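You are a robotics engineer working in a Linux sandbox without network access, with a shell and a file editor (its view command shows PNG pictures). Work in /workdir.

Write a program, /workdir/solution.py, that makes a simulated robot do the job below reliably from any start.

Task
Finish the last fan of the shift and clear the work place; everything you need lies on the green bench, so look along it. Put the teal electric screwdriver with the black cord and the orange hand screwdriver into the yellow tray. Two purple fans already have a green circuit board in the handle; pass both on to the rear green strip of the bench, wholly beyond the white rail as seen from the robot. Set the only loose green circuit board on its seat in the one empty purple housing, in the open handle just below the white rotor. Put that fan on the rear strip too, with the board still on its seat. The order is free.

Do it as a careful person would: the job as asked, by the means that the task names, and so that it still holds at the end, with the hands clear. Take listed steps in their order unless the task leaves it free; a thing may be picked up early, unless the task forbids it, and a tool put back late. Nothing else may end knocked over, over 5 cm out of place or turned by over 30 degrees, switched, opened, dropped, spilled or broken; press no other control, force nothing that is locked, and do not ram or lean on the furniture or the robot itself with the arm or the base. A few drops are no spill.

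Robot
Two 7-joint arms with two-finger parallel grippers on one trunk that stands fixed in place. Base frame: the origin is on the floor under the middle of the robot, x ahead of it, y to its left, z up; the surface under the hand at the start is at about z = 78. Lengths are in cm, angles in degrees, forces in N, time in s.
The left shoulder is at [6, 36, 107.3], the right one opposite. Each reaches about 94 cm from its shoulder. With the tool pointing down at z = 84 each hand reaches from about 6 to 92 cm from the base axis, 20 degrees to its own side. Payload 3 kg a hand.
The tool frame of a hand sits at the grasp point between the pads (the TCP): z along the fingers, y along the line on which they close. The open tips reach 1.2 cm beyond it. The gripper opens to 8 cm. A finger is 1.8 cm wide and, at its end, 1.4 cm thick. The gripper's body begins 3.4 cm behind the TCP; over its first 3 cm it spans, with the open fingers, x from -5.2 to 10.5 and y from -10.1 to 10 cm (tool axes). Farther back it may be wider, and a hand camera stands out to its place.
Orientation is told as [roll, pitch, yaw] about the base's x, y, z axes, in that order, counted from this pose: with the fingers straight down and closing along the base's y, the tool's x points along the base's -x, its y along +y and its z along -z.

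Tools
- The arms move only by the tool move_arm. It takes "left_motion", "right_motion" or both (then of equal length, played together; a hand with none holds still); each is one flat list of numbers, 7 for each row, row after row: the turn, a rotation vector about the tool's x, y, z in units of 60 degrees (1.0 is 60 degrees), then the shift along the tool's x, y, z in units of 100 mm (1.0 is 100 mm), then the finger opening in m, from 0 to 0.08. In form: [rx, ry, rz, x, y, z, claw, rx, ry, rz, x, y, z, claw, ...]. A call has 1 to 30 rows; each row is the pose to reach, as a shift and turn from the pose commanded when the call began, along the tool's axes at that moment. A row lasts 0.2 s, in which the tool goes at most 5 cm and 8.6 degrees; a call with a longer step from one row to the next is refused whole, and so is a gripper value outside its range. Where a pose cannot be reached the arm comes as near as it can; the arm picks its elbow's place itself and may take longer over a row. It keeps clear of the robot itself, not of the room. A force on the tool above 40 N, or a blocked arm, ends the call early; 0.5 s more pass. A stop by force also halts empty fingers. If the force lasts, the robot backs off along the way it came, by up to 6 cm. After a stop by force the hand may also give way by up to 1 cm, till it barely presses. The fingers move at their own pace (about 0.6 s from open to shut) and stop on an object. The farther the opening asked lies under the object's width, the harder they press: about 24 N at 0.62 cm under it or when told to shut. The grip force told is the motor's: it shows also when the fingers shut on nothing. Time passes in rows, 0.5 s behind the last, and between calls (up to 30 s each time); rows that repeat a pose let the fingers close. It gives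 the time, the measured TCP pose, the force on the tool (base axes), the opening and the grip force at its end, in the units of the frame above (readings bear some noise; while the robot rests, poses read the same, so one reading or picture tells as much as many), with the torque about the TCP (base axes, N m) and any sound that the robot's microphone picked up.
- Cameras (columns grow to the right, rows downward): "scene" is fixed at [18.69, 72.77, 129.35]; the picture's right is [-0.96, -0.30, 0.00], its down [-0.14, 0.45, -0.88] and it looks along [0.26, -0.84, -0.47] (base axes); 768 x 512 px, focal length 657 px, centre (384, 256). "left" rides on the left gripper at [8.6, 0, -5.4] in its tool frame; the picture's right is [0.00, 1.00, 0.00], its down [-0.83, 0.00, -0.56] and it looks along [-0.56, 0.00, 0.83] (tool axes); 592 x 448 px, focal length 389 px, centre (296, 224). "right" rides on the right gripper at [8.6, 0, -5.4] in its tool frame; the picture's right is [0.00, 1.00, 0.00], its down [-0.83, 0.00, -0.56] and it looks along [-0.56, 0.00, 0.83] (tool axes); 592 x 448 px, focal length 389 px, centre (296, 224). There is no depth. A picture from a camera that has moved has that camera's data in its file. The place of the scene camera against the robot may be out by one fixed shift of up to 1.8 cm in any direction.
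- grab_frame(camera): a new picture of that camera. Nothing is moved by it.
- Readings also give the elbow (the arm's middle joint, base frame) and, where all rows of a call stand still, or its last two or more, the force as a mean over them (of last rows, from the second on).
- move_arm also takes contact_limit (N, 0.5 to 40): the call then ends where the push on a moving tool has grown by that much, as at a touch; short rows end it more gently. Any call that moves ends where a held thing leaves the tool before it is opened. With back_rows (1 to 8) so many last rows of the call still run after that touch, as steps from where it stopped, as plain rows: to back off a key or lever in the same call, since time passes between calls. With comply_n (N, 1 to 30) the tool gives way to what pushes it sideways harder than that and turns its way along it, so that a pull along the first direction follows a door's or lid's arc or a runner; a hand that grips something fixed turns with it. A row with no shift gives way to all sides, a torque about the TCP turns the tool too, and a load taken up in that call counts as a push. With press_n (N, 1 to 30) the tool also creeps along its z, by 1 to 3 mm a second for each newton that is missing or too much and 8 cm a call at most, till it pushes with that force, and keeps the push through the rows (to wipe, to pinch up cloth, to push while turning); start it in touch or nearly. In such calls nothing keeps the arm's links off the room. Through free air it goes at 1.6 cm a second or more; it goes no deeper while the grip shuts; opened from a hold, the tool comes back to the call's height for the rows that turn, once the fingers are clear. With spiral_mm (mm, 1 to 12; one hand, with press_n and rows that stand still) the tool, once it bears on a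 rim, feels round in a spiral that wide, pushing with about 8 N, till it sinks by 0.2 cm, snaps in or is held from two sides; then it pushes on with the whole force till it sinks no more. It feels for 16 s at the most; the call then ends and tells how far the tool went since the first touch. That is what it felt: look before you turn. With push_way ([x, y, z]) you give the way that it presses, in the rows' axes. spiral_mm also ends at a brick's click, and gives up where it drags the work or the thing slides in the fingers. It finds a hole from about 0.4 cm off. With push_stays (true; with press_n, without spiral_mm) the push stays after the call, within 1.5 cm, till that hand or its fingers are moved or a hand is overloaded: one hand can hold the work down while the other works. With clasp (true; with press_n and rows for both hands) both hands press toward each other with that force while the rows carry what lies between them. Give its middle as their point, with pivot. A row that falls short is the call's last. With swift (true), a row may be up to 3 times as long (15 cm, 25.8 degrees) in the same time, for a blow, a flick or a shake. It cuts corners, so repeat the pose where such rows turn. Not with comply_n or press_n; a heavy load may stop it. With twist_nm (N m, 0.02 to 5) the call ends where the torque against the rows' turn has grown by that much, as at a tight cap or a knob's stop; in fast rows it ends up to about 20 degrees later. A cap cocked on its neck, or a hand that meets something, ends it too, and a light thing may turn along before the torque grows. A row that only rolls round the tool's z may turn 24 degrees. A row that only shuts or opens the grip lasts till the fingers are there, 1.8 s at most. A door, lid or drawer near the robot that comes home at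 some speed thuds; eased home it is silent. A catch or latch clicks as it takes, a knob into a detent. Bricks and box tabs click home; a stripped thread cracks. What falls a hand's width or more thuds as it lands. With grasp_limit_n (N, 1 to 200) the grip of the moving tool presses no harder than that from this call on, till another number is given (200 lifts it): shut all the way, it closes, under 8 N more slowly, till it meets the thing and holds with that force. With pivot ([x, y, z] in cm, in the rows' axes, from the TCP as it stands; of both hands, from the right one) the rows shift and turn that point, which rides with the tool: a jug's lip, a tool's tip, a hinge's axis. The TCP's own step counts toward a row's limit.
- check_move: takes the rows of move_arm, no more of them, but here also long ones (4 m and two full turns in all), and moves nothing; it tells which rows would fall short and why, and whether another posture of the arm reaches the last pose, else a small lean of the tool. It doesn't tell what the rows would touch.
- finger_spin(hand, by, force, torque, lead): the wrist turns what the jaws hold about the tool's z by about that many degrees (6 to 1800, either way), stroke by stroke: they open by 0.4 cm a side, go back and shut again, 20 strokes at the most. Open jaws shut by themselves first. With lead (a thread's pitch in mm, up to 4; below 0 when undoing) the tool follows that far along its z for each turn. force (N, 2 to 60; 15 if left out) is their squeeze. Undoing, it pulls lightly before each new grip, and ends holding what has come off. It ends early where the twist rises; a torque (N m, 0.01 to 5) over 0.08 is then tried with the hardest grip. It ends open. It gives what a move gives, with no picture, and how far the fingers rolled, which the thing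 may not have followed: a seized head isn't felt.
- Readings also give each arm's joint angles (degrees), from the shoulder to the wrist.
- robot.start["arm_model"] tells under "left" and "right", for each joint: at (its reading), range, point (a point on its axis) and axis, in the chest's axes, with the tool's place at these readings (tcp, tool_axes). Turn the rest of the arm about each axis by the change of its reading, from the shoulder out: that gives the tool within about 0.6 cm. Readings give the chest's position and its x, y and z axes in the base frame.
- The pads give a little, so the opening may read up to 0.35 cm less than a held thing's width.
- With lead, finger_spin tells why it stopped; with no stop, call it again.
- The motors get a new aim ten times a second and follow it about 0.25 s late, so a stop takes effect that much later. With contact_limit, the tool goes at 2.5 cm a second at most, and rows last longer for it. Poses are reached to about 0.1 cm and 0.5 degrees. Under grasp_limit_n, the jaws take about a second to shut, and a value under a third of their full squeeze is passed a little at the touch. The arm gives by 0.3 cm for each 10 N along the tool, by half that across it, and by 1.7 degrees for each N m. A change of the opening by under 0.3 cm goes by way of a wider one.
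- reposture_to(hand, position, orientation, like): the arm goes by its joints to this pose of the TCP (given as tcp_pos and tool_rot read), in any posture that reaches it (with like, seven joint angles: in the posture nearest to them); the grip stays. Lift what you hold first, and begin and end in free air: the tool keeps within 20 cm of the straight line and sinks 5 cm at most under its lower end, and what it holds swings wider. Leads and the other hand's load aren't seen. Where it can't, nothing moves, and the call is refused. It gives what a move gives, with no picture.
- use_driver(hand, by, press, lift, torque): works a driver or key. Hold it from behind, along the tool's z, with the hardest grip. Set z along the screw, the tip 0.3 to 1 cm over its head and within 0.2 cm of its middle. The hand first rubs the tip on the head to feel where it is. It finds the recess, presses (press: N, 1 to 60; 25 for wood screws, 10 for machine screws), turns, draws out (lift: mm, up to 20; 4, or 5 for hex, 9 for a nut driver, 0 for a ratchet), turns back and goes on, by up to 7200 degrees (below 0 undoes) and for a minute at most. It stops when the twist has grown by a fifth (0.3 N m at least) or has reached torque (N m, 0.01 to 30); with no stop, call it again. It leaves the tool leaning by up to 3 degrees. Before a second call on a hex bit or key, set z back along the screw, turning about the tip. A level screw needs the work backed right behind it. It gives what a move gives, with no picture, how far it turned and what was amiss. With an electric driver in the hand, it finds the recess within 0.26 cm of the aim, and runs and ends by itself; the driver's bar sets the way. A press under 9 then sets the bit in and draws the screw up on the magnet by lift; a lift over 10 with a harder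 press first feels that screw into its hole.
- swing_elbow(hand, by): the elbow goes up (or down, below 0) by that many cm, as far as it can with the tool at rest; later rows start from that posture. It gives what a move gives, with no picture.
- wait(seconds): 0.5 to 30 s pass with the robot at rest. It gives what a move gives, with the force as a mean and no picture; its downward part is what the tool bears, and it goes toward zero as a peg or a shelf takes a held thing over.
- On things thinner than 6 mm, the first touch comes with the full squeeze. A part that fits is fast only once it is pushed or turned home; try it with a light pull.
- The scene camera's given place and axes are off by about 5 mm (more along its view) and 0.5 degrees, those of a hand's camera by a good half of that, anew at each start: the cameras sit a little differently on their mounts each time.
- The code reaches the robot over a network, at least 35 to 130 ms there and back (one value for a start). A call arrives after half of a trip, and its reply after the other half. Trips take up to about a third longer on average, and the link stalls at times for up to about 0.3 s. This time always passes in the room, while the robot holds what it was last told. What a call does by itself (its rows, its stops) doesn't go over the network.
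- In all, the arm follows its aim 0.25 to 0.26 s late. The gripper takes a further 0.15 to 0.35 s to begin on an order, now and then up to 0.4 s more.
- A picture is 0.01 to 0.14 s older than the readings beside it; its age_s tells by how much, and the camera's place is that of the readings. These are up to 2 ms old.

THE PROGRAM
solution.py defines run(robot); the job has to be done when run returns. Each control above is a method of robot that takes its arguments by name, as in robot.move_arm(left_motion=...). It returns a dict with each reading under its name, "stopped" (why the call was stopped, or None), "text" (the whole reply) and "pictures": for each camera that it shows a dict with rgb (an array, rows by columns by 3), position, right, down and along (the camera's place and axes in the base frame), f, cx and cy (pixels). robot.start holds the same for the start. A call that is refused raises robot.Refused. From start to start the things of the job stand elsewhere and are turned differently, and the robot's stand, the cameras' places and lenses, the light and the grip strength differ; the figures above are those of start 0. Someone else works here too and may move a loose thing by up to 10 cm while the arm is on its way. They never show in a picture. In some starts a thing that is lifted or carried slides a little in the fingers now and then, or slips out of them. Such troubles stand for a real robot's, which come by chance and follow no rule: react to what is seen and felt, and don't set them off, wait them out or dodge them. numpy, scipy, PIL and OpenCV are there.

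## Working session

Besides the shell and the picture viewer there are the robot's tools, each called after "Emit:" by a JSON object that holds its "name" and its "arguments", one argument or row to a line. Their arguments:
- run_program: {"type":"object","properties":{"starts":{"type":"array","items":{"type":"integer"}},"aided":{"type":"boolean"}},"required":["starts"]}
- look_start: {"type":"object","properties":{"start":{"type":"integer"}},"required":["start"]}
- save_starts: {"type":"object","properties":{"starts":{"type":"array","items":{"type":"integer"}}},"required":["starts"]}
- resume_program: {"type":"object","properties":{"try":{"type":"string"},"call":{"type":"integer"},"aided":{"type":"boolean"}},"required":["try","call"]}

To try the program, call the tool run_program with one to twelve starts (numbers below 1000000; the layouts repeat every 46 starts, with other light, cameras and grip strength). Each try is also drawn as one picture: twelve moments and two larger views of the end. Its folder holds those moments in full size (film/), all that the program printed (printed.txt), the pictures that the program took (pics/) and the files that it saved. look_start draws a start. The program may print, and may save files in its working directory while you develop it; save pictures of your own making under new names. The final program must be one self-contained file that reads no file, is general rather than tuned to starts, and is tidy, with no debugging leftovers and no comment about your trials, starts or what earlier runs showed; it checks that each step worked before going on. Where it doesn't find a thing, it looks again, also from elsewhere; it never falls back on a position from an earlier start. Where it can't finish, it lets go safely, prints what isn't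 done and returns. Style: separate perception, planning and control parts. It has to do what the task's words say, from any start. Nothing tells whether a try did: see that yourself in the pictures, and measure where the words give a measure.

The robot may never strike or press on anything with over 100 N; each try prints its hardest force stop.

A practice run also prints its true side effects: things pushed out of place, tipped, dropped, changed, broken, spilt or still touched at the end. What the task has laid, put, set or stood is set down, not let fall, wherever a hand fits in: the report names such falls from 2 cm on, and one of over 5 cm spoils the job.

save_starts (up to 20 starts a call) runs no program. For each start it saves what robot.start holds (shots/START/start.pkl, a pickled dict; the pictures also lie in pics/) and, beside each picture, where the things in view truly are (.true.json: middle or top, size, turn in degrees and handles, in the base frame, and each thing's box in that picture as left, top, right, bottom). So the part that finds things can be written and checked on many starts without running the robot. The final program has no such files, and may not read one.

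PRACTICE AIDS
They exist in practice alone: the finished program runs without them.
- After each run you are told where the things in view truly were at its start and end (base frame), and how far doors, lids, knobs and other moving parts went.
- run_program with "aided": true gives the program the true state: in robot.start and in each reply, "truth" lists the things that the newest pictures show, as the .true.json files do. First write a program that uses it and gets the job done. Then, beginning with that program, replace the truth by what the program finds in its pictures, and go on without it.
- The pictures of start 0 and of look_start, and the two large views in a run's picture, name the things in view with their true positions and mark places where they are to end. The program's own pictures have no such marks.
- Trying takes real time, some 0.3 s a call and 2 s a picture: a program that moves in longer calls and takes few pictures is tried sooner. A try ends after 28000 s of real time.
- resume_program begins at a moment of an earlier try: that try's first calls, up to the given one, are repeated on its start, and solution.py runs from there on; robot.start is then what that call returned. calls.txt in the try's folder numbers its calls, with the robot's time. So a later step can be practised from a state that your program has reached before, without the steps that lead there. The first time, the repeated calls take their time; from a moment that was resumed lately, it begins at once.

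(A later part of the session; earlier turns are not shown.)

View /workdir/v/m6.png

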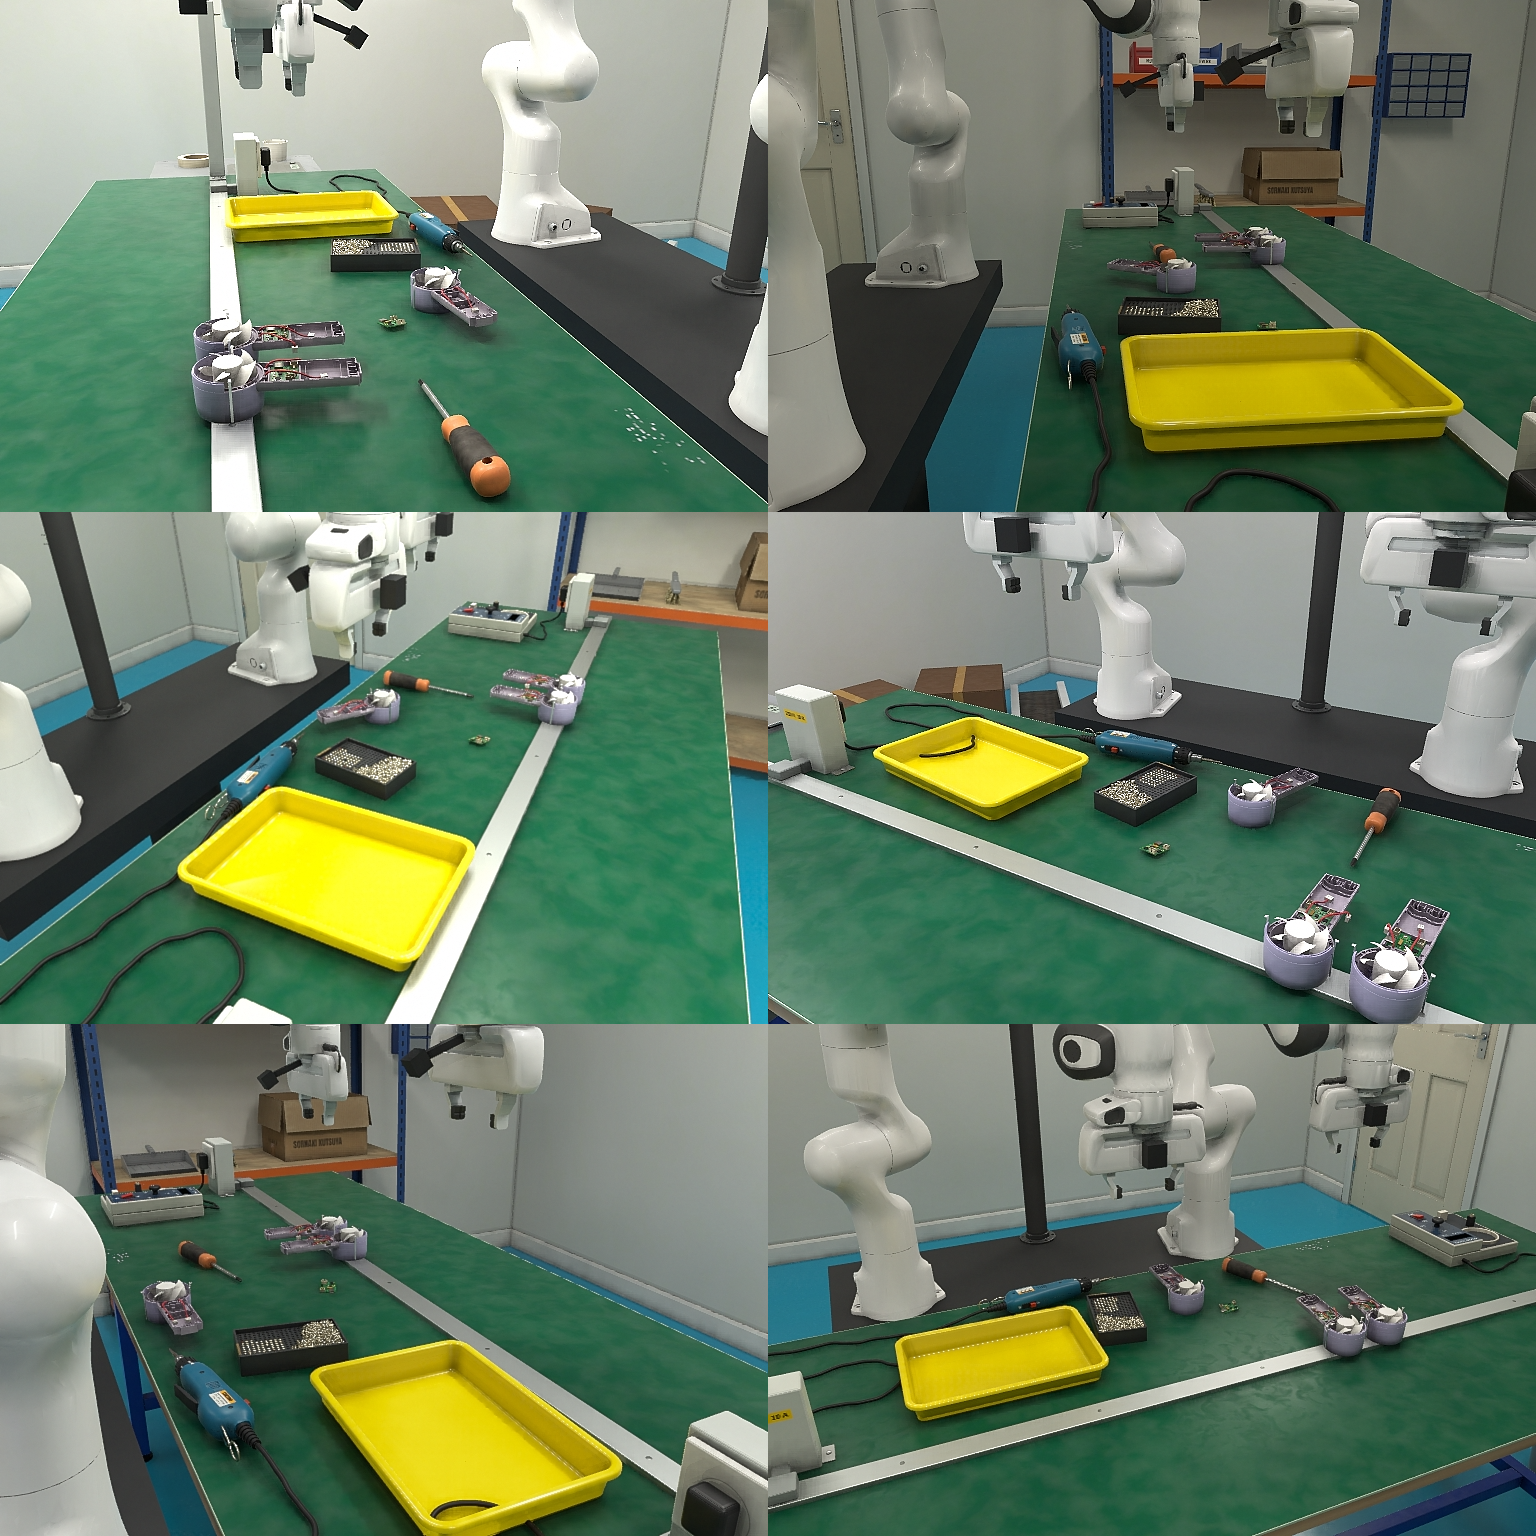

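```bash
cd /workdir; cat > lib0.py <<'E'
import numpy as np, cv2, pickle, time
from scipy.spatial.transform import Rotation as Rot
R0=np.diag([-1.,1.,-1.])
CAM_P=np.array([8.6,0,-5.4]); CAM_A=np.array([-0.5616,0,0.8274])
def rpy2R(rpy): return Rot.from_euler('xyz',rpy,degrees=True).as_matrix()@R0
def ori(yaw=0,pitch=0,roll=0): return rpy2R([roll,pitch,yaw])
class Arm:
    def __init__(s,robot,side):
        s.robot=robot; s.side=side; s.last=robot.start; s.w=0.08; s.upd(robot.start)
    def upd(s,r):
        s.last=r; s.p=np.array(r[s.side+'_tcp_pos'],float); s.R=rpy2R(r[s.side+'_tool_rot']); return r
    def rows(s,p,R,w,step=4.0,ang=7.5,hold=0):
        d=s.R.T@(np.array(p)-s.p); rv=Rot.from_matrix(s.R.T@R).as_rotvec(degrees=True)
        n=int(max(1,np.ceil(np.linalg.norm(d)/step),np.ceil(np.linalg.norm(rv)/ang)))
        rows=[list(rv*k/n/60)+list(d*k/n/10)+[w] for k in range(1,n+1)]
        return rows+[rows[-1]]*hold
    def go(s,p,R=None,w=None,step=4.0,hold=0,**kw):
        if R is None: R=s.R
        if w is not None: s.w=w
        while True:
            rows=s.rows(p,R,s.w,step,hold=hold)
            t=time.time()
            r=s.upd(s.robot.move_arm(**{s.side+'_motion':[float(v) for row in rows[:30] for v in row]},**kw))
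            print(s.side,'go',np.round(p,2),'->',s.p,r[s.side+'_tool_rot'],'F',r[s.side+'_wrist_force'],'w',r[s.side+'_gripper_width'],r[s.side+'_grip_force'],'q',r[s.side+'_joint angles'],'stop',r['stopped'],'t',r['clock'],'real %.1f'%(time.time()-t))
            if len(rows)<=30 or r['stopped']: return r
    def look(s,target,dist,yaw=0,tilt=0):
        R=ori(yaw,34.17-tilt)
        a=R@CAM_A
        return s.go(np.array(target)-a*dist-R@CAM_P,R)
N=[0]
def save(robot,cam,name):
    r=robot.grab_frame(camera=cam)
    p=r['pictures'][cam]
    d={k:(np.array(p[k])) for k in ['rgb','position','right','down','along','f','cx','cy']}
    d['truth']=r.get('truth')
    pickle.dump(d,open(f'{name}.pkl','wb'))
    cv2.imwrite(f'{name}.png',d['rgb'][:,:,::-1])
    return r
def truth(r,name):
    t=r['truth']
    if isinstance(t,dict): t=t['things']
    for o in t:
        if o['name']==name: return o
E
cat > body.py <<'E'
def run(robot):
    import os
    print(os.getcwd(), os.listdir('.'))
    print(type(robot.start['truth']), str(robot.start['truth'])[:300])
    L=Arm(robot,'left'); Rr=Arm(robot,'right')
    b=truth(robot.start,'circuit board')['centre']
    seat=truth(robot.start,'current fan board seat')
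    e=truth(robot.start,'electric screwdriver')['centre']
    r=Rr.look(b,16)
    print(r['text']); print(r.keys(), r['pictures'].keys())
    save(robot,'right','board_top')
    Rr.look(b,13,0,40); save(robot,'right','board_t40')
    Rr.look(b,13,-70,40); save(robot,'right','board_t40b')
    Rr.look(np.array(b)+[0,0,8],20,0,0)
    s=np.array(seat['top'])
    Rr.look(s+[0,0,10],18,0,0);save(robot,'right','fan_far')
    Rr.look(s,14,56-90,0);save(robot,'right','fan_top')
    Rr.look(s,14,56-90,40);save(robot,'right','fan_t40')
    Rr.look(s,14,56,40);save(robot,'right','fan_t40b')
    Rr.look(s+[0,0,10],20,0,0)
    Rr.look(e,28,0,0);save(robot,'right','e_top')
    f=np.array([62.3,18.5,82.1])
    L.look(f,14,0,0);save(robot,'left','fin_top')
    L.look(f,14,0,40);save(robot,'left','fin_t40')
    L.look(f,14,80,40);save(robot,'left','fin_t40b')
    L.look(f,25,0,34)
E
cat lib0.py body.py > solution.py
```

```text
(no output)
```

Emit:
{"name": "run_program", "arguments": {
  "starts": [0],
  "aided": true
}}

```text
start 0: the program ran to its end; ended at 34 s after 25 calls; force stops 0; side effects: none; picture: runs/002_start0/film.png
truly, at the start (base frame, cm): electric screwdriver middle [29.7, -26.0, 79.9], turned 7.0 degrees; yellow tray middle [50.8, -39.7, 80.0], turned -91.0 degrees; hand screwdriver middle [47.1, 21.3, 79.5], turned -76.0 degrees; right finished fan housing middle [63.0, 18.7, 81.3], turned -93.0 degrees; rear bench strip top [84.0, 1.0, 78.0], turned -90.0 degrees; left finished fan housing middle [63.0, 28.0, 81.3], turned -96.0 degrees; circuit board middle [56.3, -17.8, 78.4], turned -155.0 degrees; current fan board seat top [37.2, -0.2, 80.8], turned 56.0 degrees; current fan housing middle [36.5, -0.1, 80.5], turned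 56.0 degrees; display lead middle [61.3, 18.0, 82.4]; motor lead middle [62.2, 20.5, 82.6]; wide display plug middle [58.3, 18.7, 81.6], turned 57.0 degrees; fitted circuit board middle [62.3, 18.5, 82.1], turned -93.0 degrees; narrow motor plug middle [60.6, 21.5, 81.5], turned -93.0 degrees; display lead middle [62.0, 26.2, 82.6]; wide display plug middle [60.3, 25.6, 81.5], turned -96.0 degrees
truly, at the end (base frame, cm): electric screwdriver middle [29.7, -26.0, 79.9], turned 7.0 degrees; yellow tray middle [50.8, -39.7, 80.0], turned -91.0 degrees; hand screwdriver middle [47.1, 21.3, 79.5], turned -76.0 degrees; right finished fan housing middle [63.0, 18.7, 81.3], turned -93.0 degrees; rear bench strip top [84.0, 1.0, 78.0], turned -90.0 degrees; left finished fan housing middle [63.0, 28.0, 81.3], turned -96.0 degrees; circuit board middle [56.3, -17.8, 78.4], turned -155.0 degrees; current fan board seat top [37.2, -0.2, 80.8], turned 56.0 degrees; current fan housing middle [36.5, -0.1, 80.5], turned 56.0 degrees; display lead middle [61.3, 18.0, 82.4]; motor lead middle [62.2, 20.5, 82.6]; wide display plug middle [58.3, 18.7, 81.6], turned 57.0 degrees; handle-side screw middle [61.3, 18.3, 81.8], turned -63.0 degrees; fitted circuit board middle [62.3, 18.5, 82.1], turned -93.0 degrees; narrow motor plug middle [60.6, 21.5, 81.5], turned -93.0 degrees; rotor-side screw middle [63.3, 18.9, 81.8], turned -93.0 degrees
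truly, parts that move: current fan rotor turns from 0 (shut) to 360 (open) degrees: -0 at the start, -0 to -0 on the way, -0 at the end; screwdriver bit turns from 0 (shut) to 360 (open) degrees: -0 at the start, -0 to -0 on the way, -0 at the end; start lever turns from 0 (shut) to 8 (open) degrees: -0 at the start, -0 to -0 on the way, -0 at the end; torque ring turns from 0 (shut) to 180 (open) degrees: 45 at the start, 45 to 45 on the way, 45 at the end; direction switch slides from 0 (shut) to 14 (open) mm: 0 at the start, 0 to 0 on the way, 0 at the end; right finished fan rotor turns from 0 (shut) to 360 (open) degrees: -0 at the start, -0 to -0 on the way, -0 at the end
wrist_force', 'right_ft_torque', 'right_gripper_width', 'right_grip_force', 'right_joint angles', 'right_elbow', "right joints allow a turn about the tool's z of", 'chest position', 'chest axes', 'truth', 'pictures']) dict_keys([])
right go [ 57.05 -17.8   83.86] -> [ 57.19 -17.73  83.87] [0.2, -6.3, 0.1] F [0.1, -0.5, -0.6] w 7.99 0.1 q [19.7, 20.3, -0.1, 132.7, -5.2, 21.0, 24.2] stop None t 4.0 real 1.8
right go [ 56.56 -18.5   83.86] -> [ 56.53 -18.52  83.83] [0.0, -5.5, -70.3] F [-0.2, 1.1, -0.2] w 7.99 0.1 q [37.0, 21.3, -16.4, 130.4, 0.9, 29.2, 91.2] stop None t 6.8 real 2.8
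right go [ 60.38 -17.8   97.1 ] -> [ 60.44 -17.79  97.14] [-0.2, 34.3, 0.1] F [1.0, -0.1, 0.1] w 7.99 0.1 q [15.9, 31.4, -0.6, 86.9, 8.6, 95.1, 13.3] stop None t 9.9 real 2.7
right go [41.28 -0.2  99.5 ] -> [41.36 -0.38 99.48] [-0.4, 34.3, -0.1] F [0.7, 0.1, 0.1] w 7.99 0.0 q [28.8, 13.3, 9.4, 112.0, 18.2, 83.4, 31.7] stop None t 12.0 real 2.0
right go [40.59 -2.48 85.5 ] -> [40.47 -2.16 85.39] [0.5, 34.2, -33.9] F [0.2, -0.3, 0.2] w 7.99 0.1 q [27.1, 18.0, 8.7, 131.0, 39.0, 51.1, 39.3] stop None t 13.8 real 1.8
right go [37.29 -0.26 87.03] -> [37.45 -0.16 87.08] [0.1, -5.6, -34.2] F [0.1, -0.5, 1.0] w 7.99 0.1 q [49.3, 8.6, 0.0, 142.3, -11.5, 28.8, 93.6] stop None t 15.8 real 2.0
right go [37.26 -0.11 87.03] -> [37.12 -0.3  87.06] [-0.3, -5.7, 56.4] F [-1.2, 1.5, -0.7] w 7.99 0.0 q [34.9, 7.5, 13.3, 146.5, -3.4, 20.6, -5.3] stop None t 19.2 real 3.8
right go [ 41.28  -0.2  101.5 ] -> [ 4.1280e+01 -9.0000e-02  1.0146e+02] [-0.2, 34.2, -0.5] F [0.7, -0.3, 0.1] w 7.99 0.0 q [29.2, 11.9, 9.0, 110.9, 18.7, 85.4, 32.6] stop None t 22.0 real 2.4
right go [ 33.78 -26.    98.6 ] -> [ 34.09 -26.02  98.53] [0.5, 34.1, 0.4] F [-0.1, -0.2, 0.6] w 7.99 0.2 q [19.7, -15.7, -5.4, 147.5, 7.2, 81.3, 11.4] stop None t 24.1 real 1.9
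left go [66.38 18.5  86.8 ] -> [66.31 18.49 86.67] [-0.1, 34.4, -0.1] F [0.6, -0.6, -0.1] w 8.0 0.0 q [10.6, 50.2, 4.5, 70.8, 4.7, 92.5, 13.3] stop None t 26.1 real 2.1
left go [62.41 18.5  88.33] -> [62.45 18.5  88.37] [0.2, -5.8, 0.2] F [-0.1, 0.9, 0.3] w 8.0 0.0 q [16.6, 20.5, 0.8, 122.8, -4.3, 31.3, 21.1] stop None t 28.1 real 1.9
left go [62.32 18.6  88.33] -> [62.24 18.57 88.45] [-0.4, -5.8, 80.3] F [-0.4, -0.1, -0.4] w 8.0 0.0 q [32.5, 22.6, -14.6, 118.5, -0.4, 40.1, 99.5] stop None t 31.1 real 3.2
left go [56.91 18.5  97.4 ] -> [56.94 18.58 97.38] [0.2, 0.3, -0.6] F [0.0, 0.1, -0.3] w 8.0 0.0 q [22.5, 5.5, -3.6, 126.9, 0.4, 47.9, 17.9] stop None t 34.2 real 3.0
```

```bash
cd /workdir; ls -R runs/002_start0 | head -80; head -c 3500 runs/002_start0/printed.txt; cat runs/002_start0/calls.txt | cut -c1-200 | head
```

```text
runs/002_start0:
board_t40.pkl
board_t40.png
board_t40b.pkl
board_t40b.png
board_top.pkl
board_top.png
calls.txt
e_top.pkl
e_top.png
fan_far.pkl
fan_far.png
fan_t40.pkl
fan_t40.png
fan_t40b.pkl
fan_t40b.png
fan_top.pkl
fan_top.png
film
film.png
fin_t40.pkl
fin_t40.png
fin_t40b.pkl
fin_t40b.png
fin_top.pkl
fin_top.png
pics
printed.txt
solution.py

runs/002_start0/film:
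00_0s.png
01_7s.png
02_7s.png
03_12s.png
04_12s.png
05_19s.png
06_19s.png
07_26s.png
08_26s.png
09_31s.png
10_31s.png
11_34s.png

runs/002_start0/pics:
000_left.json
000_left.png
000_right.json
000_right.png
000_scene.json
000_scene.png
002_right.json
002_right.png
004_right.json
004_right.png
007_right.json
007_right.png
011_right.json
011_right.png
013_right.json
013_right.png
015_right.json
015_right.png
018_right.json
018_right.png
021_right.json
021_right.png
024_left.json
024_left.png
026_left.json
026_left.png
028_left.json
028_left.png
/workdir/runs/002_start0 ['.link', 'solution.py', 'printed.txt', 'pics']
<class 'list'> [{'name': 'electric screwdriver', 'centre': [29.7, -26.0, 79.9], 'size': [5.2, 3.8, 22.6], 'yaw': 7.0, 'tilt': 90, 'foot_top_z': [78.0, 81.8]}, {'name': 'yellow tray', 'centre': [50.8, -39.7, 80.0], 'size': [22.0, 32.0, 4.0], 'yaw': -91.0, 'tilt': 0, 'foot_top_z': [78.0, 82.0]}, {'name': 'hand screw
right go [ 60.38 -17.8   85.1 ] -> [ 60.27 -17.79  85.08] [-0.4, 34.4, -0.2] F [1.0, -0.5, -0.2] w 7.99 0.1 q [11.6, 40.4, 4.9, 90.8, 5.8, 82.1, 13.9] stop None t 2.0 real 2.1
clock: 2.0
left_tcp_pos: [54.94, 19.32, 106.69]
left_tool_rot: [0.0, 0.0, 0.0]
left_wrist_force: [0.7, 0.5, -0.6]
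left_ft_torque: [0.0, 0.01, 0.04]
left_gripper_width: 8.0
left_grip_force: 0.0
left_joint angles: [13.3, -4.9, 5.4, 124.9, 0.5, 60.0, 18.4]
left_elbow: [11.42, 33.93, 139.49]
right_tcp_pos: [60.27, -17.79, 85.08]
right_tool_rot: [-0.4, 34.4, -0.2]
right_wrist_force: [1.0, -0.5, -0.2]
right_ft_torque: [0.03, -0.01, -0.01]
right_gripper_width: 7.99
right_grip_force: 0.1
right_joint angles: [11.6, 40.4, 4.9, 90.8, 5.8, 82.1, 13.9]
right_elbow: [32.28, -29.9, 125.63]
right joints allow a turn about the tool's z of: [120.0, -260.0]
chest position: [0.02, 0.0, 107.31]
chest axes: [[1.0, 0.0001, -0.0002], [-0.0001, 1.0, 0.0001], [0.0002, -0.0001, 1.0]]
dict_keys(['stopped', 'text', 'clock', 'left_tcp_pos', 'left_tool_rot', 'left_wrist_force', 'left_ft_torque', 'left_gripper_width', 'left_grip_force', 'left_joint angles', 'left_elbow', 'right_tcp_pos', 'right_tool_rot', 'right_wrist_force', 'right_ft_torque', 'right_gripper_width', 'right_grip_force', 'right_joint angles', 'right_elbow', "right joints allow a turn about the tool's z of", 'chest position', 'chest axes', 'truth', 'pictures']) dict_keys([])
right go [ 57.05 -17.8   83.86] -> [ 57.19 -17.73  83.87] [0.2, -6.3, 0.1] F [0.1, -0.5, -0.6] w 7.99 0.1 q [19.7, 20.3, -0.1, 132.7, -5.2, 21.0, 24.2] stop None t 4.0 real 1.8
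right go [ 56.56 -18.5   83.86] -> [ 56.53 -18.52  83.83] [0.0, -5.5, -70.3] F [-0.2, 1.1, -0.2] w 7.99 0.1 q [37.0, 21.3, -16.4, 130.4, 0.9, 29.2, 91.2] stop None t 6.8 real 2.8
right go [ 60.38 -17.8   97.1 ] -> [ 60.44 -17.79  97.14] [-0.2, 34.3, 0.1] F [1.0, -0.1, 0.1] w 7.99 0.1 q [15.9, 31.4, -0.6, 86.9, 8.6, 95.1, 13.3] stop None t 9.9 real 2.7
right go [41.28 -0.2  99.5 ] -> [41.36 -0.38 99.48] [-0.4, 34.3, -0.1] F [0.7, 0.1, 0.1] w 7.99 0.0 q [28.8, 13.3, 9.4, 112.0, 18.2, 83.4, 31.7] stop None t 12.0 real 2.0
right go [40.59 -2.48 85.5 ] -> [40.47 -2.16 85.39] [0.5, 34.2, -33.9] F [0.2, -0.3, 0.2] w 7.99 0.1 q [27.1, 18.0, 8.7, 131.0, 39.0, 51.1, 39.3] stop None t 13.8 real 1.8
right go [37.29 -0.26 87.03] -> [37.45 -0.16 87.08] [0.1, -5.6, -34.2] F [0.1, -0.5, 1.0] w 7.99 0.1 q [49.3, 8.6, 0.0, 142.3, -11.5, 28.8, 93.6] stop None t 15.8 real 2.0
right go [37.26 -0.11 87.03] -> [37.12 -0.3  87.06] [-0.3, -5.7, 56.4] F [-1.2, 1.5, -0.7] w 7.99 0.0 q [34.9, 7.5, 13.3, 146.5, -3.4, 20.6, -5.3] stop None t 19.2 real 3.8
right go [ 41.28  -0.2  101.5 ] -> [ 4.1280e+01 -9.0000e-02  1.0146e+02] [-0.2, 34.2, -0.5] F [0.7, -0.3, 0.1] w 7.99 0.0 q [29.2, 11.9, 9.0, 110.9, 18.7, 85.4, 32.6] stop None t 22.0 real 2.4
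right go [ 33.78 -26.    98.6 ] -> [ 34.09 -26.02  98.53] [0.5, 34.1, 0.4] F [-0.1, -0.2, 0.6] w 7.99 0.2 q [19.7, -15.7, -5.4, 147.5, 7.2, 81.3, 11.4] stop None t 24.1 real 1.9
left go [66.38 18.5  86.8 ] -> [66.31 18.49 86.67] [-0.1, 34.4, -0.1] F [0.6, -0.6, -0.1] w 8.0 0.0 q [10.6, 50.2, 4.1 2.0 s move_arm
2 2.1 s grab_frame
3 4.0 s move_arm
4 4.2 s grab_frame
5 6.8 s move_arm
6 7.0 s grab_frame
7 9.9 s move_arm
8 12.0 s move_arm
9 12.1 s grab_frame
10 13.8 s move_arm
```

```bash
cd /workdir; cat > mont.py <<'E'
import sys, cv2, numpy as np
# mont.py out cols scale files...
out,cols,sc=sys.argv[1],int(sys.argv[2]),float(sys.argv[3])
ims=[cv2.imread(f) for f in sys.argv[4:]]
ims=[cv2.resize(i,None,fx=sc,fy=sc,interpolation=cv2.INTER_CUBIC if sc>1 else cv2.INTER_AREA) for i in ims]
h=max(i.shape[0] for i in ims); w=max(i.shape[1] for i in ims)
ims=[cv2.copyMakeBorder(i,0,h-i.shape[0],0,w-i.shape[1],cv2.BORDER_CONSTANT) for i in ims]
while len(ims)%cols: ims.append(ims[0]*0)
cv2.imwrite(out,np.vstack([np.hstack(ims[k:k+cols]) for k in range(0,len(ims),cols)]))
E
cat > crop.py <<'E'
import sys, cv2, numpy as np
# crop.py out scale file x0 y0 x1 y1 [file x0 y0 x1 y1 ...]
out,sc=sys.argv[1],float(sys.argv[2]); a=sys.argv[3:]; ims=[]
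for k in range(0,len(a),5):
    x0,y0,x1,y1=map(int,a[k+1:k+5]); ims.append(cv2.resize(cv2.imread(a[k])[y0:y1,x0:x1],None,fx=sc,fy=sc,interpolation=cv2.INTER_CUBIC))
h=max(i.shape[0] for i in ims)
cv2.imwrite(out,np.hstack([cv2.copyMakeBorder(i,0,h-i.shape[0],0,4,cv2.BORDER_CONSTANT) for i in ims]))
E
d=runs/002_start0; python3 mont.py v/a.png 3 1 $d/board_top.png $d/board_t40.png $d/board_t40b.png $d/fan_top.png $d/fan_t40.png $d/fan_t40b.png $d/fin_top.png $d/fin_t40.png $d/fin_t40b.png
```

```text
(no output)
```

View /workdir/v/a.png

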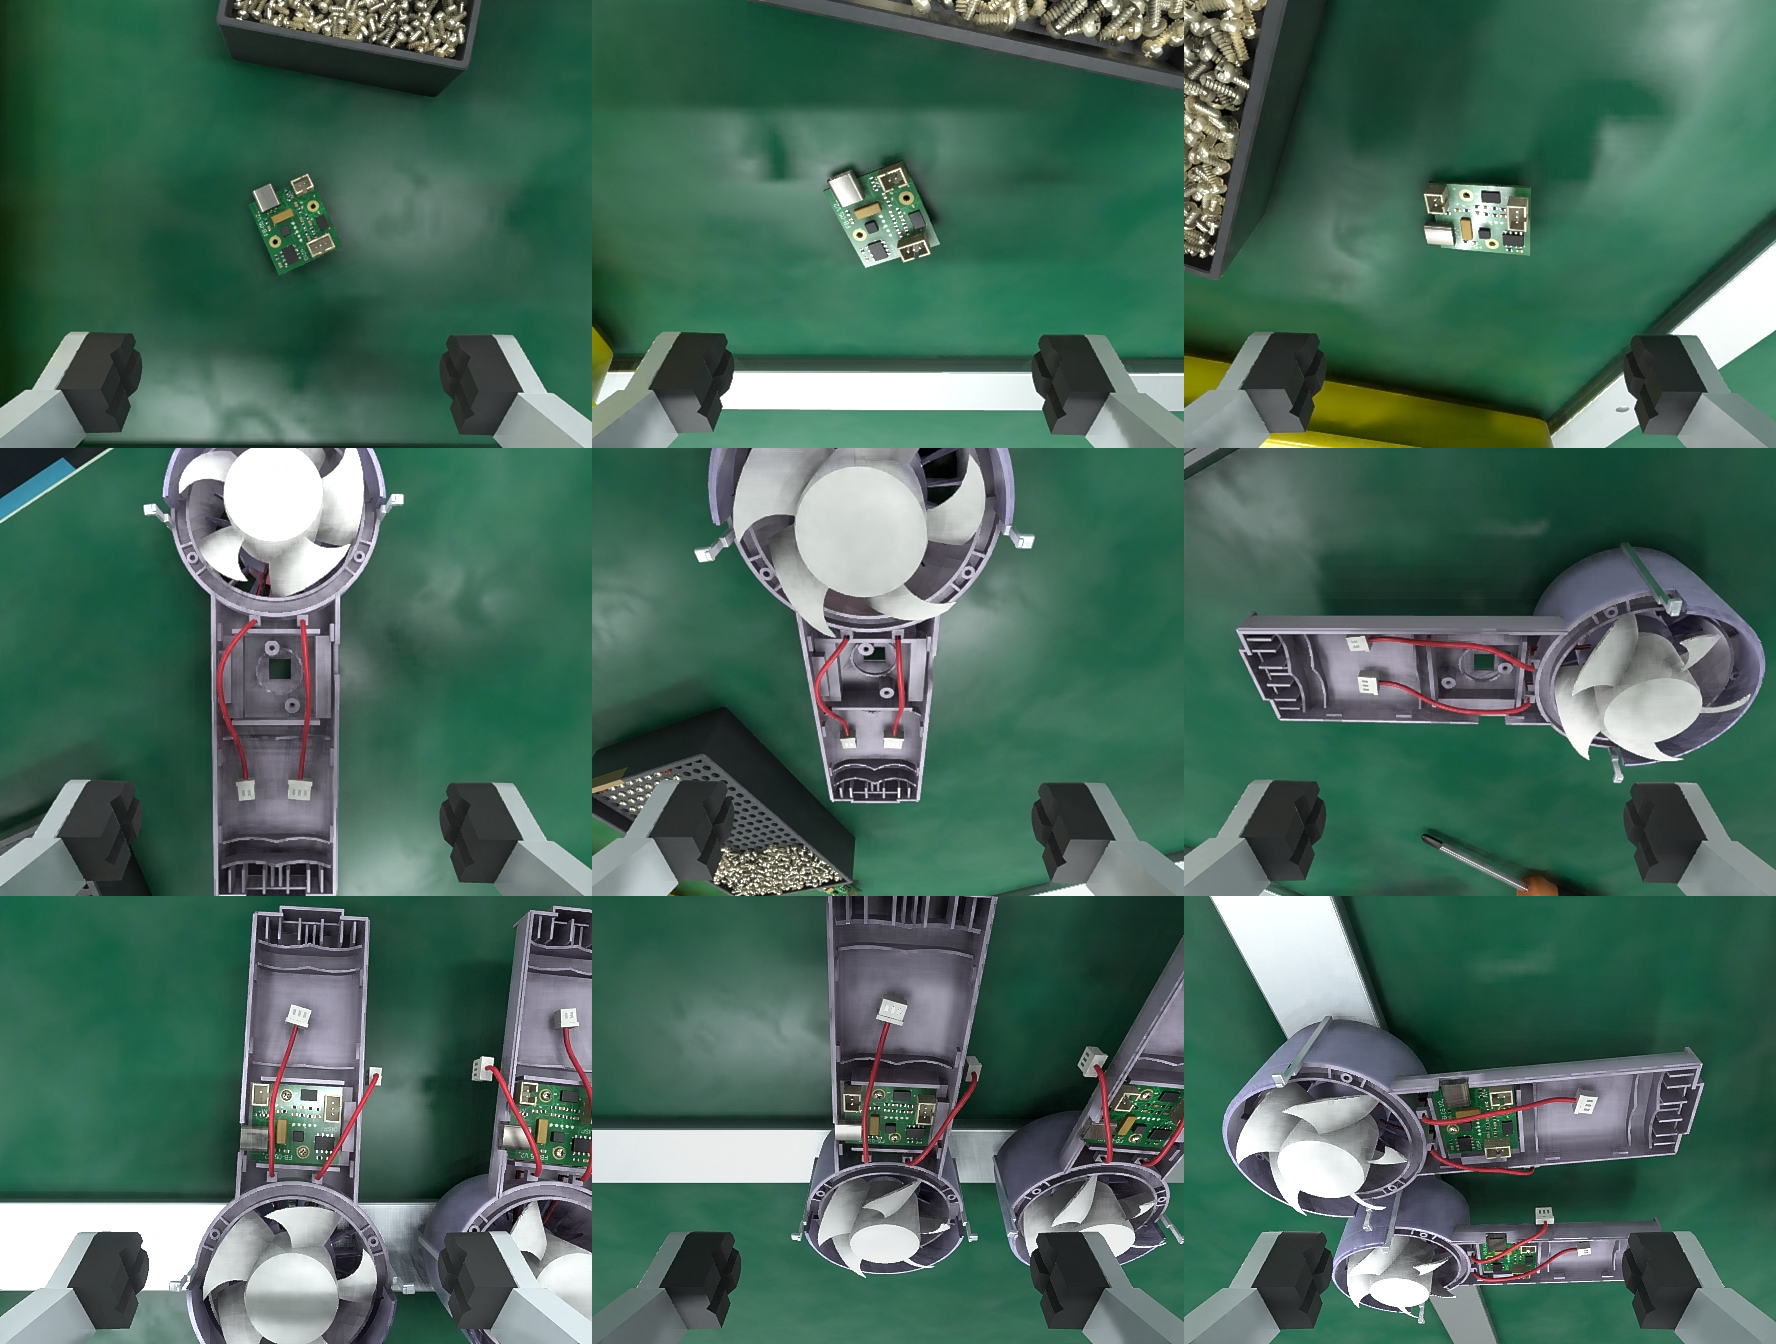

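```bash
cd /workdir; d=runs/002_start0; python3 crop.py v/a.png 5 $d/fan_top.png 190 130 360 370 $d/fin_top.png 220 110 400 320; python3 crop.py v/b.png 5 $d/board_top.png 230 160 360 290 $d/board_t40.png 220 150 360 290  $d/board_t40b.png 225 160 360 290;  python3 crop.py v/c.png 3 $d/fan_t40b.png 30 80 592 360
```

```text
(no output)
```

View /workdir/v/a.png

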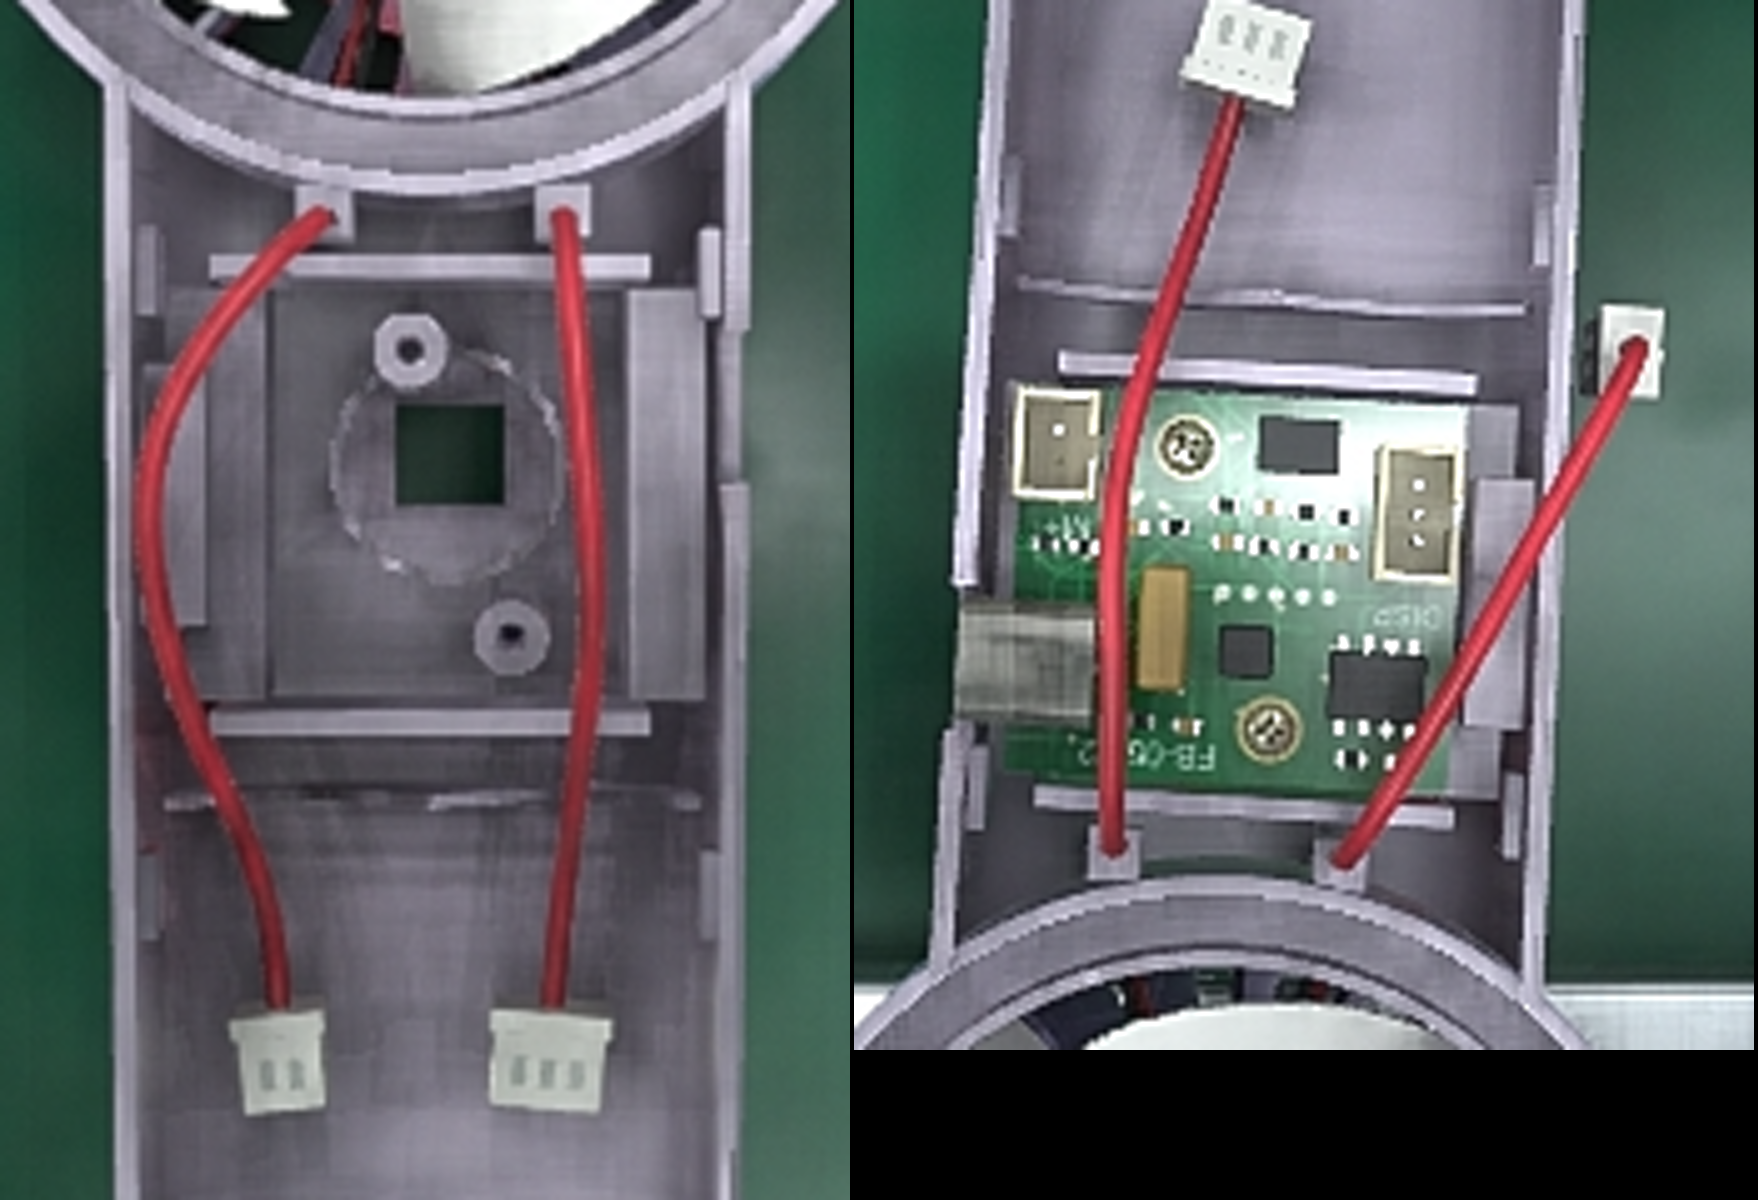

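View /workdir/v/b.png

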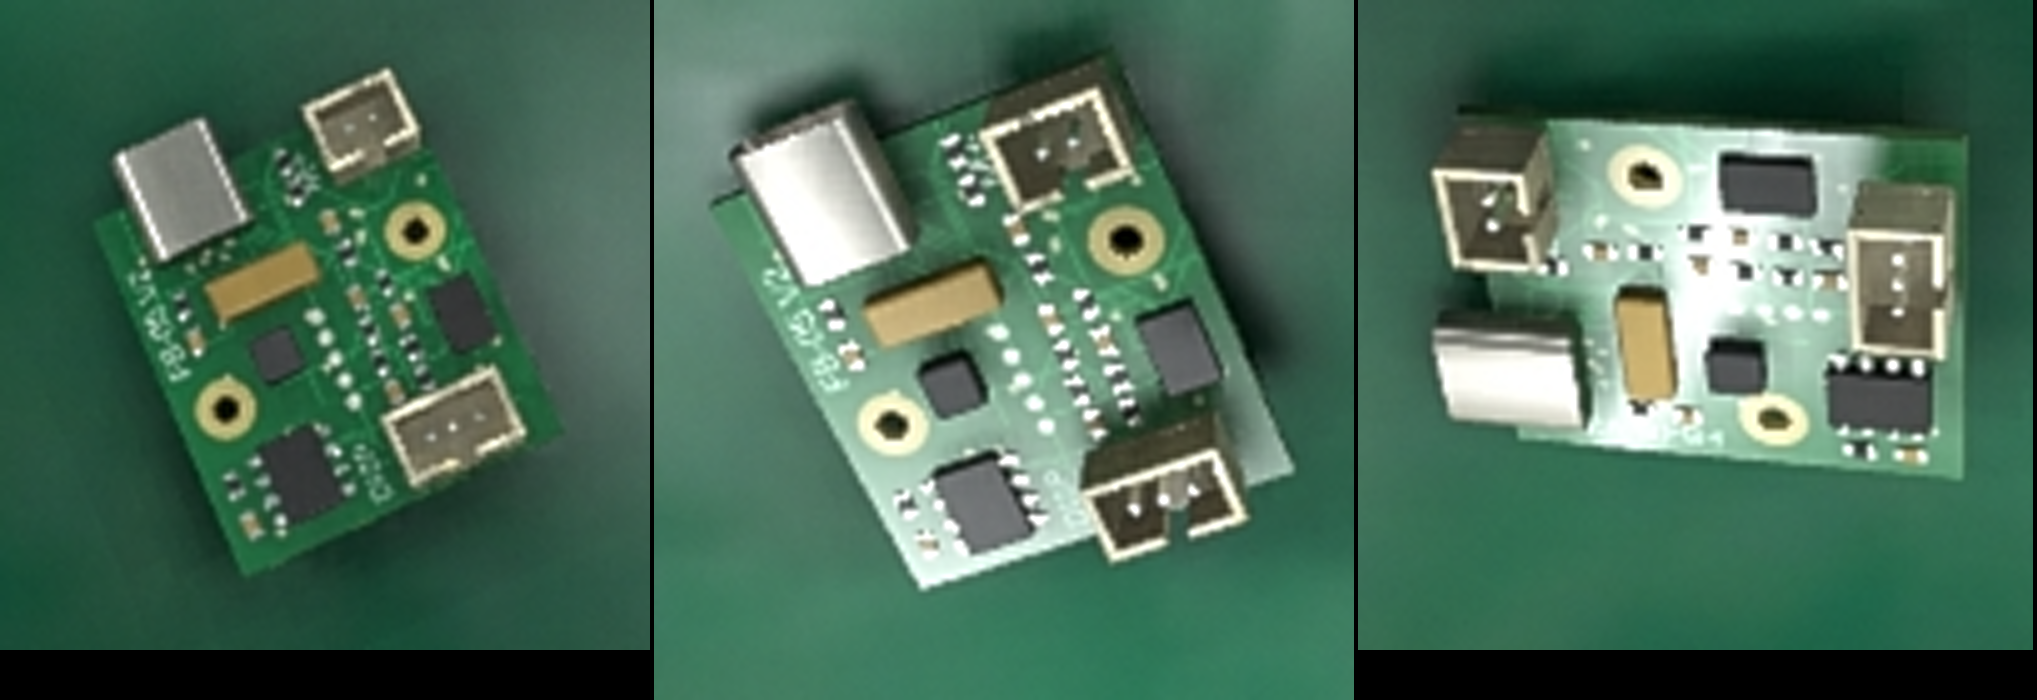

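View /workdir/v/c.png

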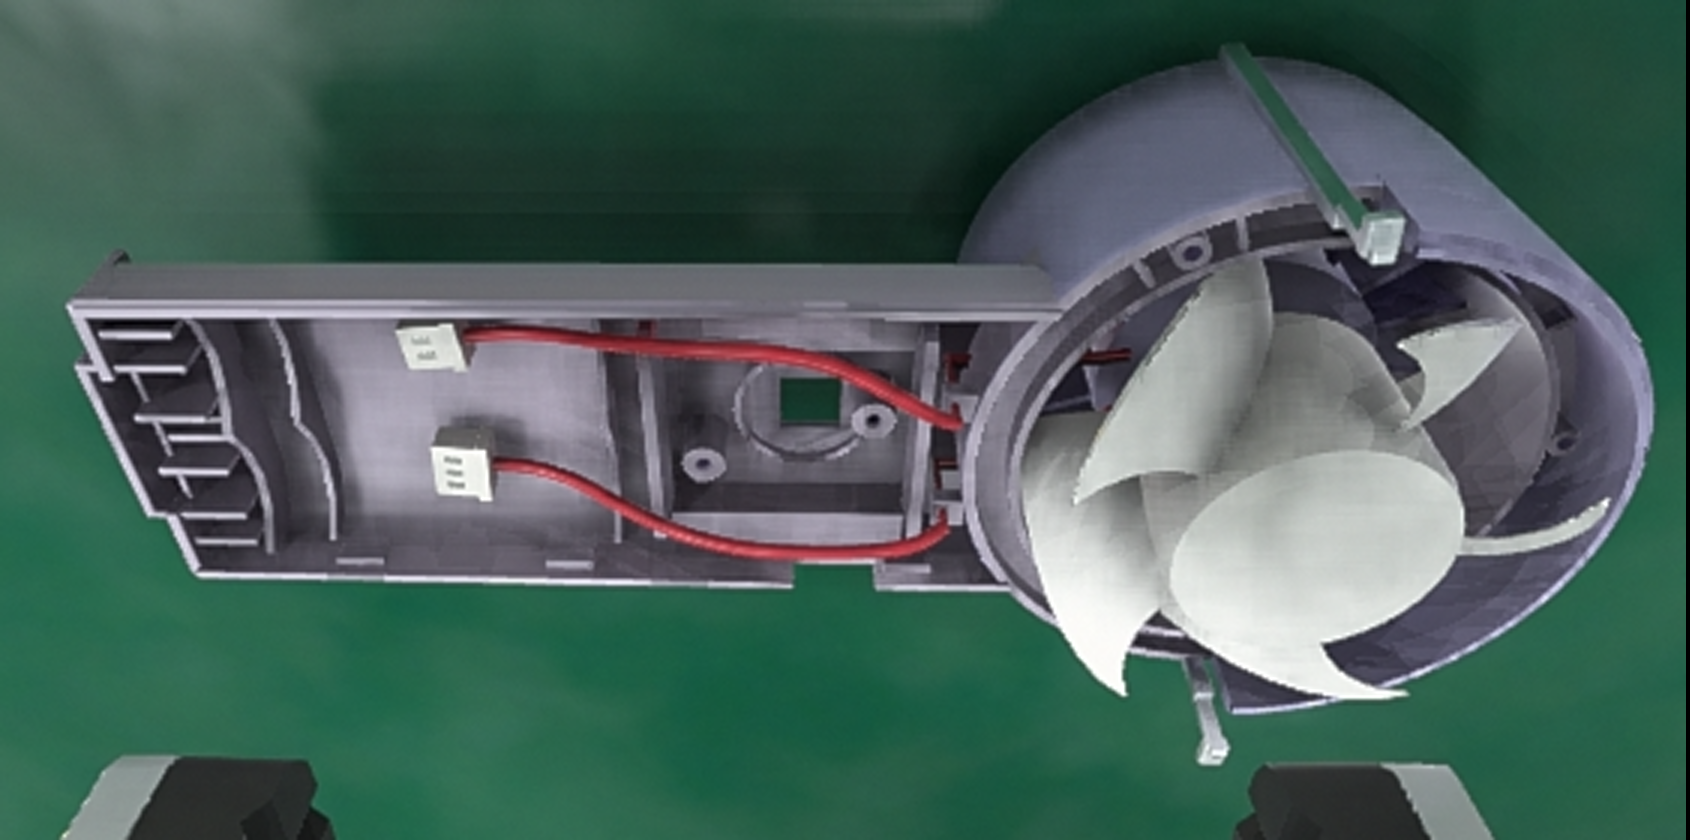

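View /workdir/runs/002_start0/e_top.png

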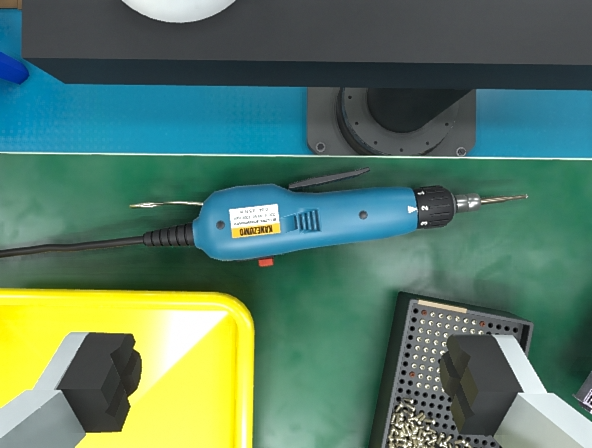

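```bash
cd /workdir; d=runs/002_start0; python3 -c "
import pickle
for n in ['fan_top','fan_t40b','fin_top','e_top','board_top']:
    d=pickle.load(open('$d/'+n+'.pkl','rb'))
    print(n,d['position'],d['along'],d['right'])
    for o in d['truth']:
        if 'box' in o: print('   ',o)
"
```

```text
fan_top [ 3.713e+01 -3.000e-02  9.476e+01] [ 9.0e-04  5.1e-03 -1.0e+00] [0.5618 0.8273 0.0048]
fan_t40b [32.08 -8.02 91.56] [ 0.3583  0.531  -0.7679] [-0.8324  0.5542 -0.005 ]
fin_top [62.23 18.58 96.01] [-4.7e-03 -9.0e-04 -1.0e+00] [-1.6e-03  1.0e+00 -9.0e-04]
e_top [ 30.02 -26.2  107.85] [ 0.001   0.0054 -1.    ] [-0.0041  1.      0.0054]
board_top [ 56.29 -17.87  94.38] [-0.0019 -0.0057 -1.    ] [-9.0e-04  1.0e+00 -5.7e-03]
```

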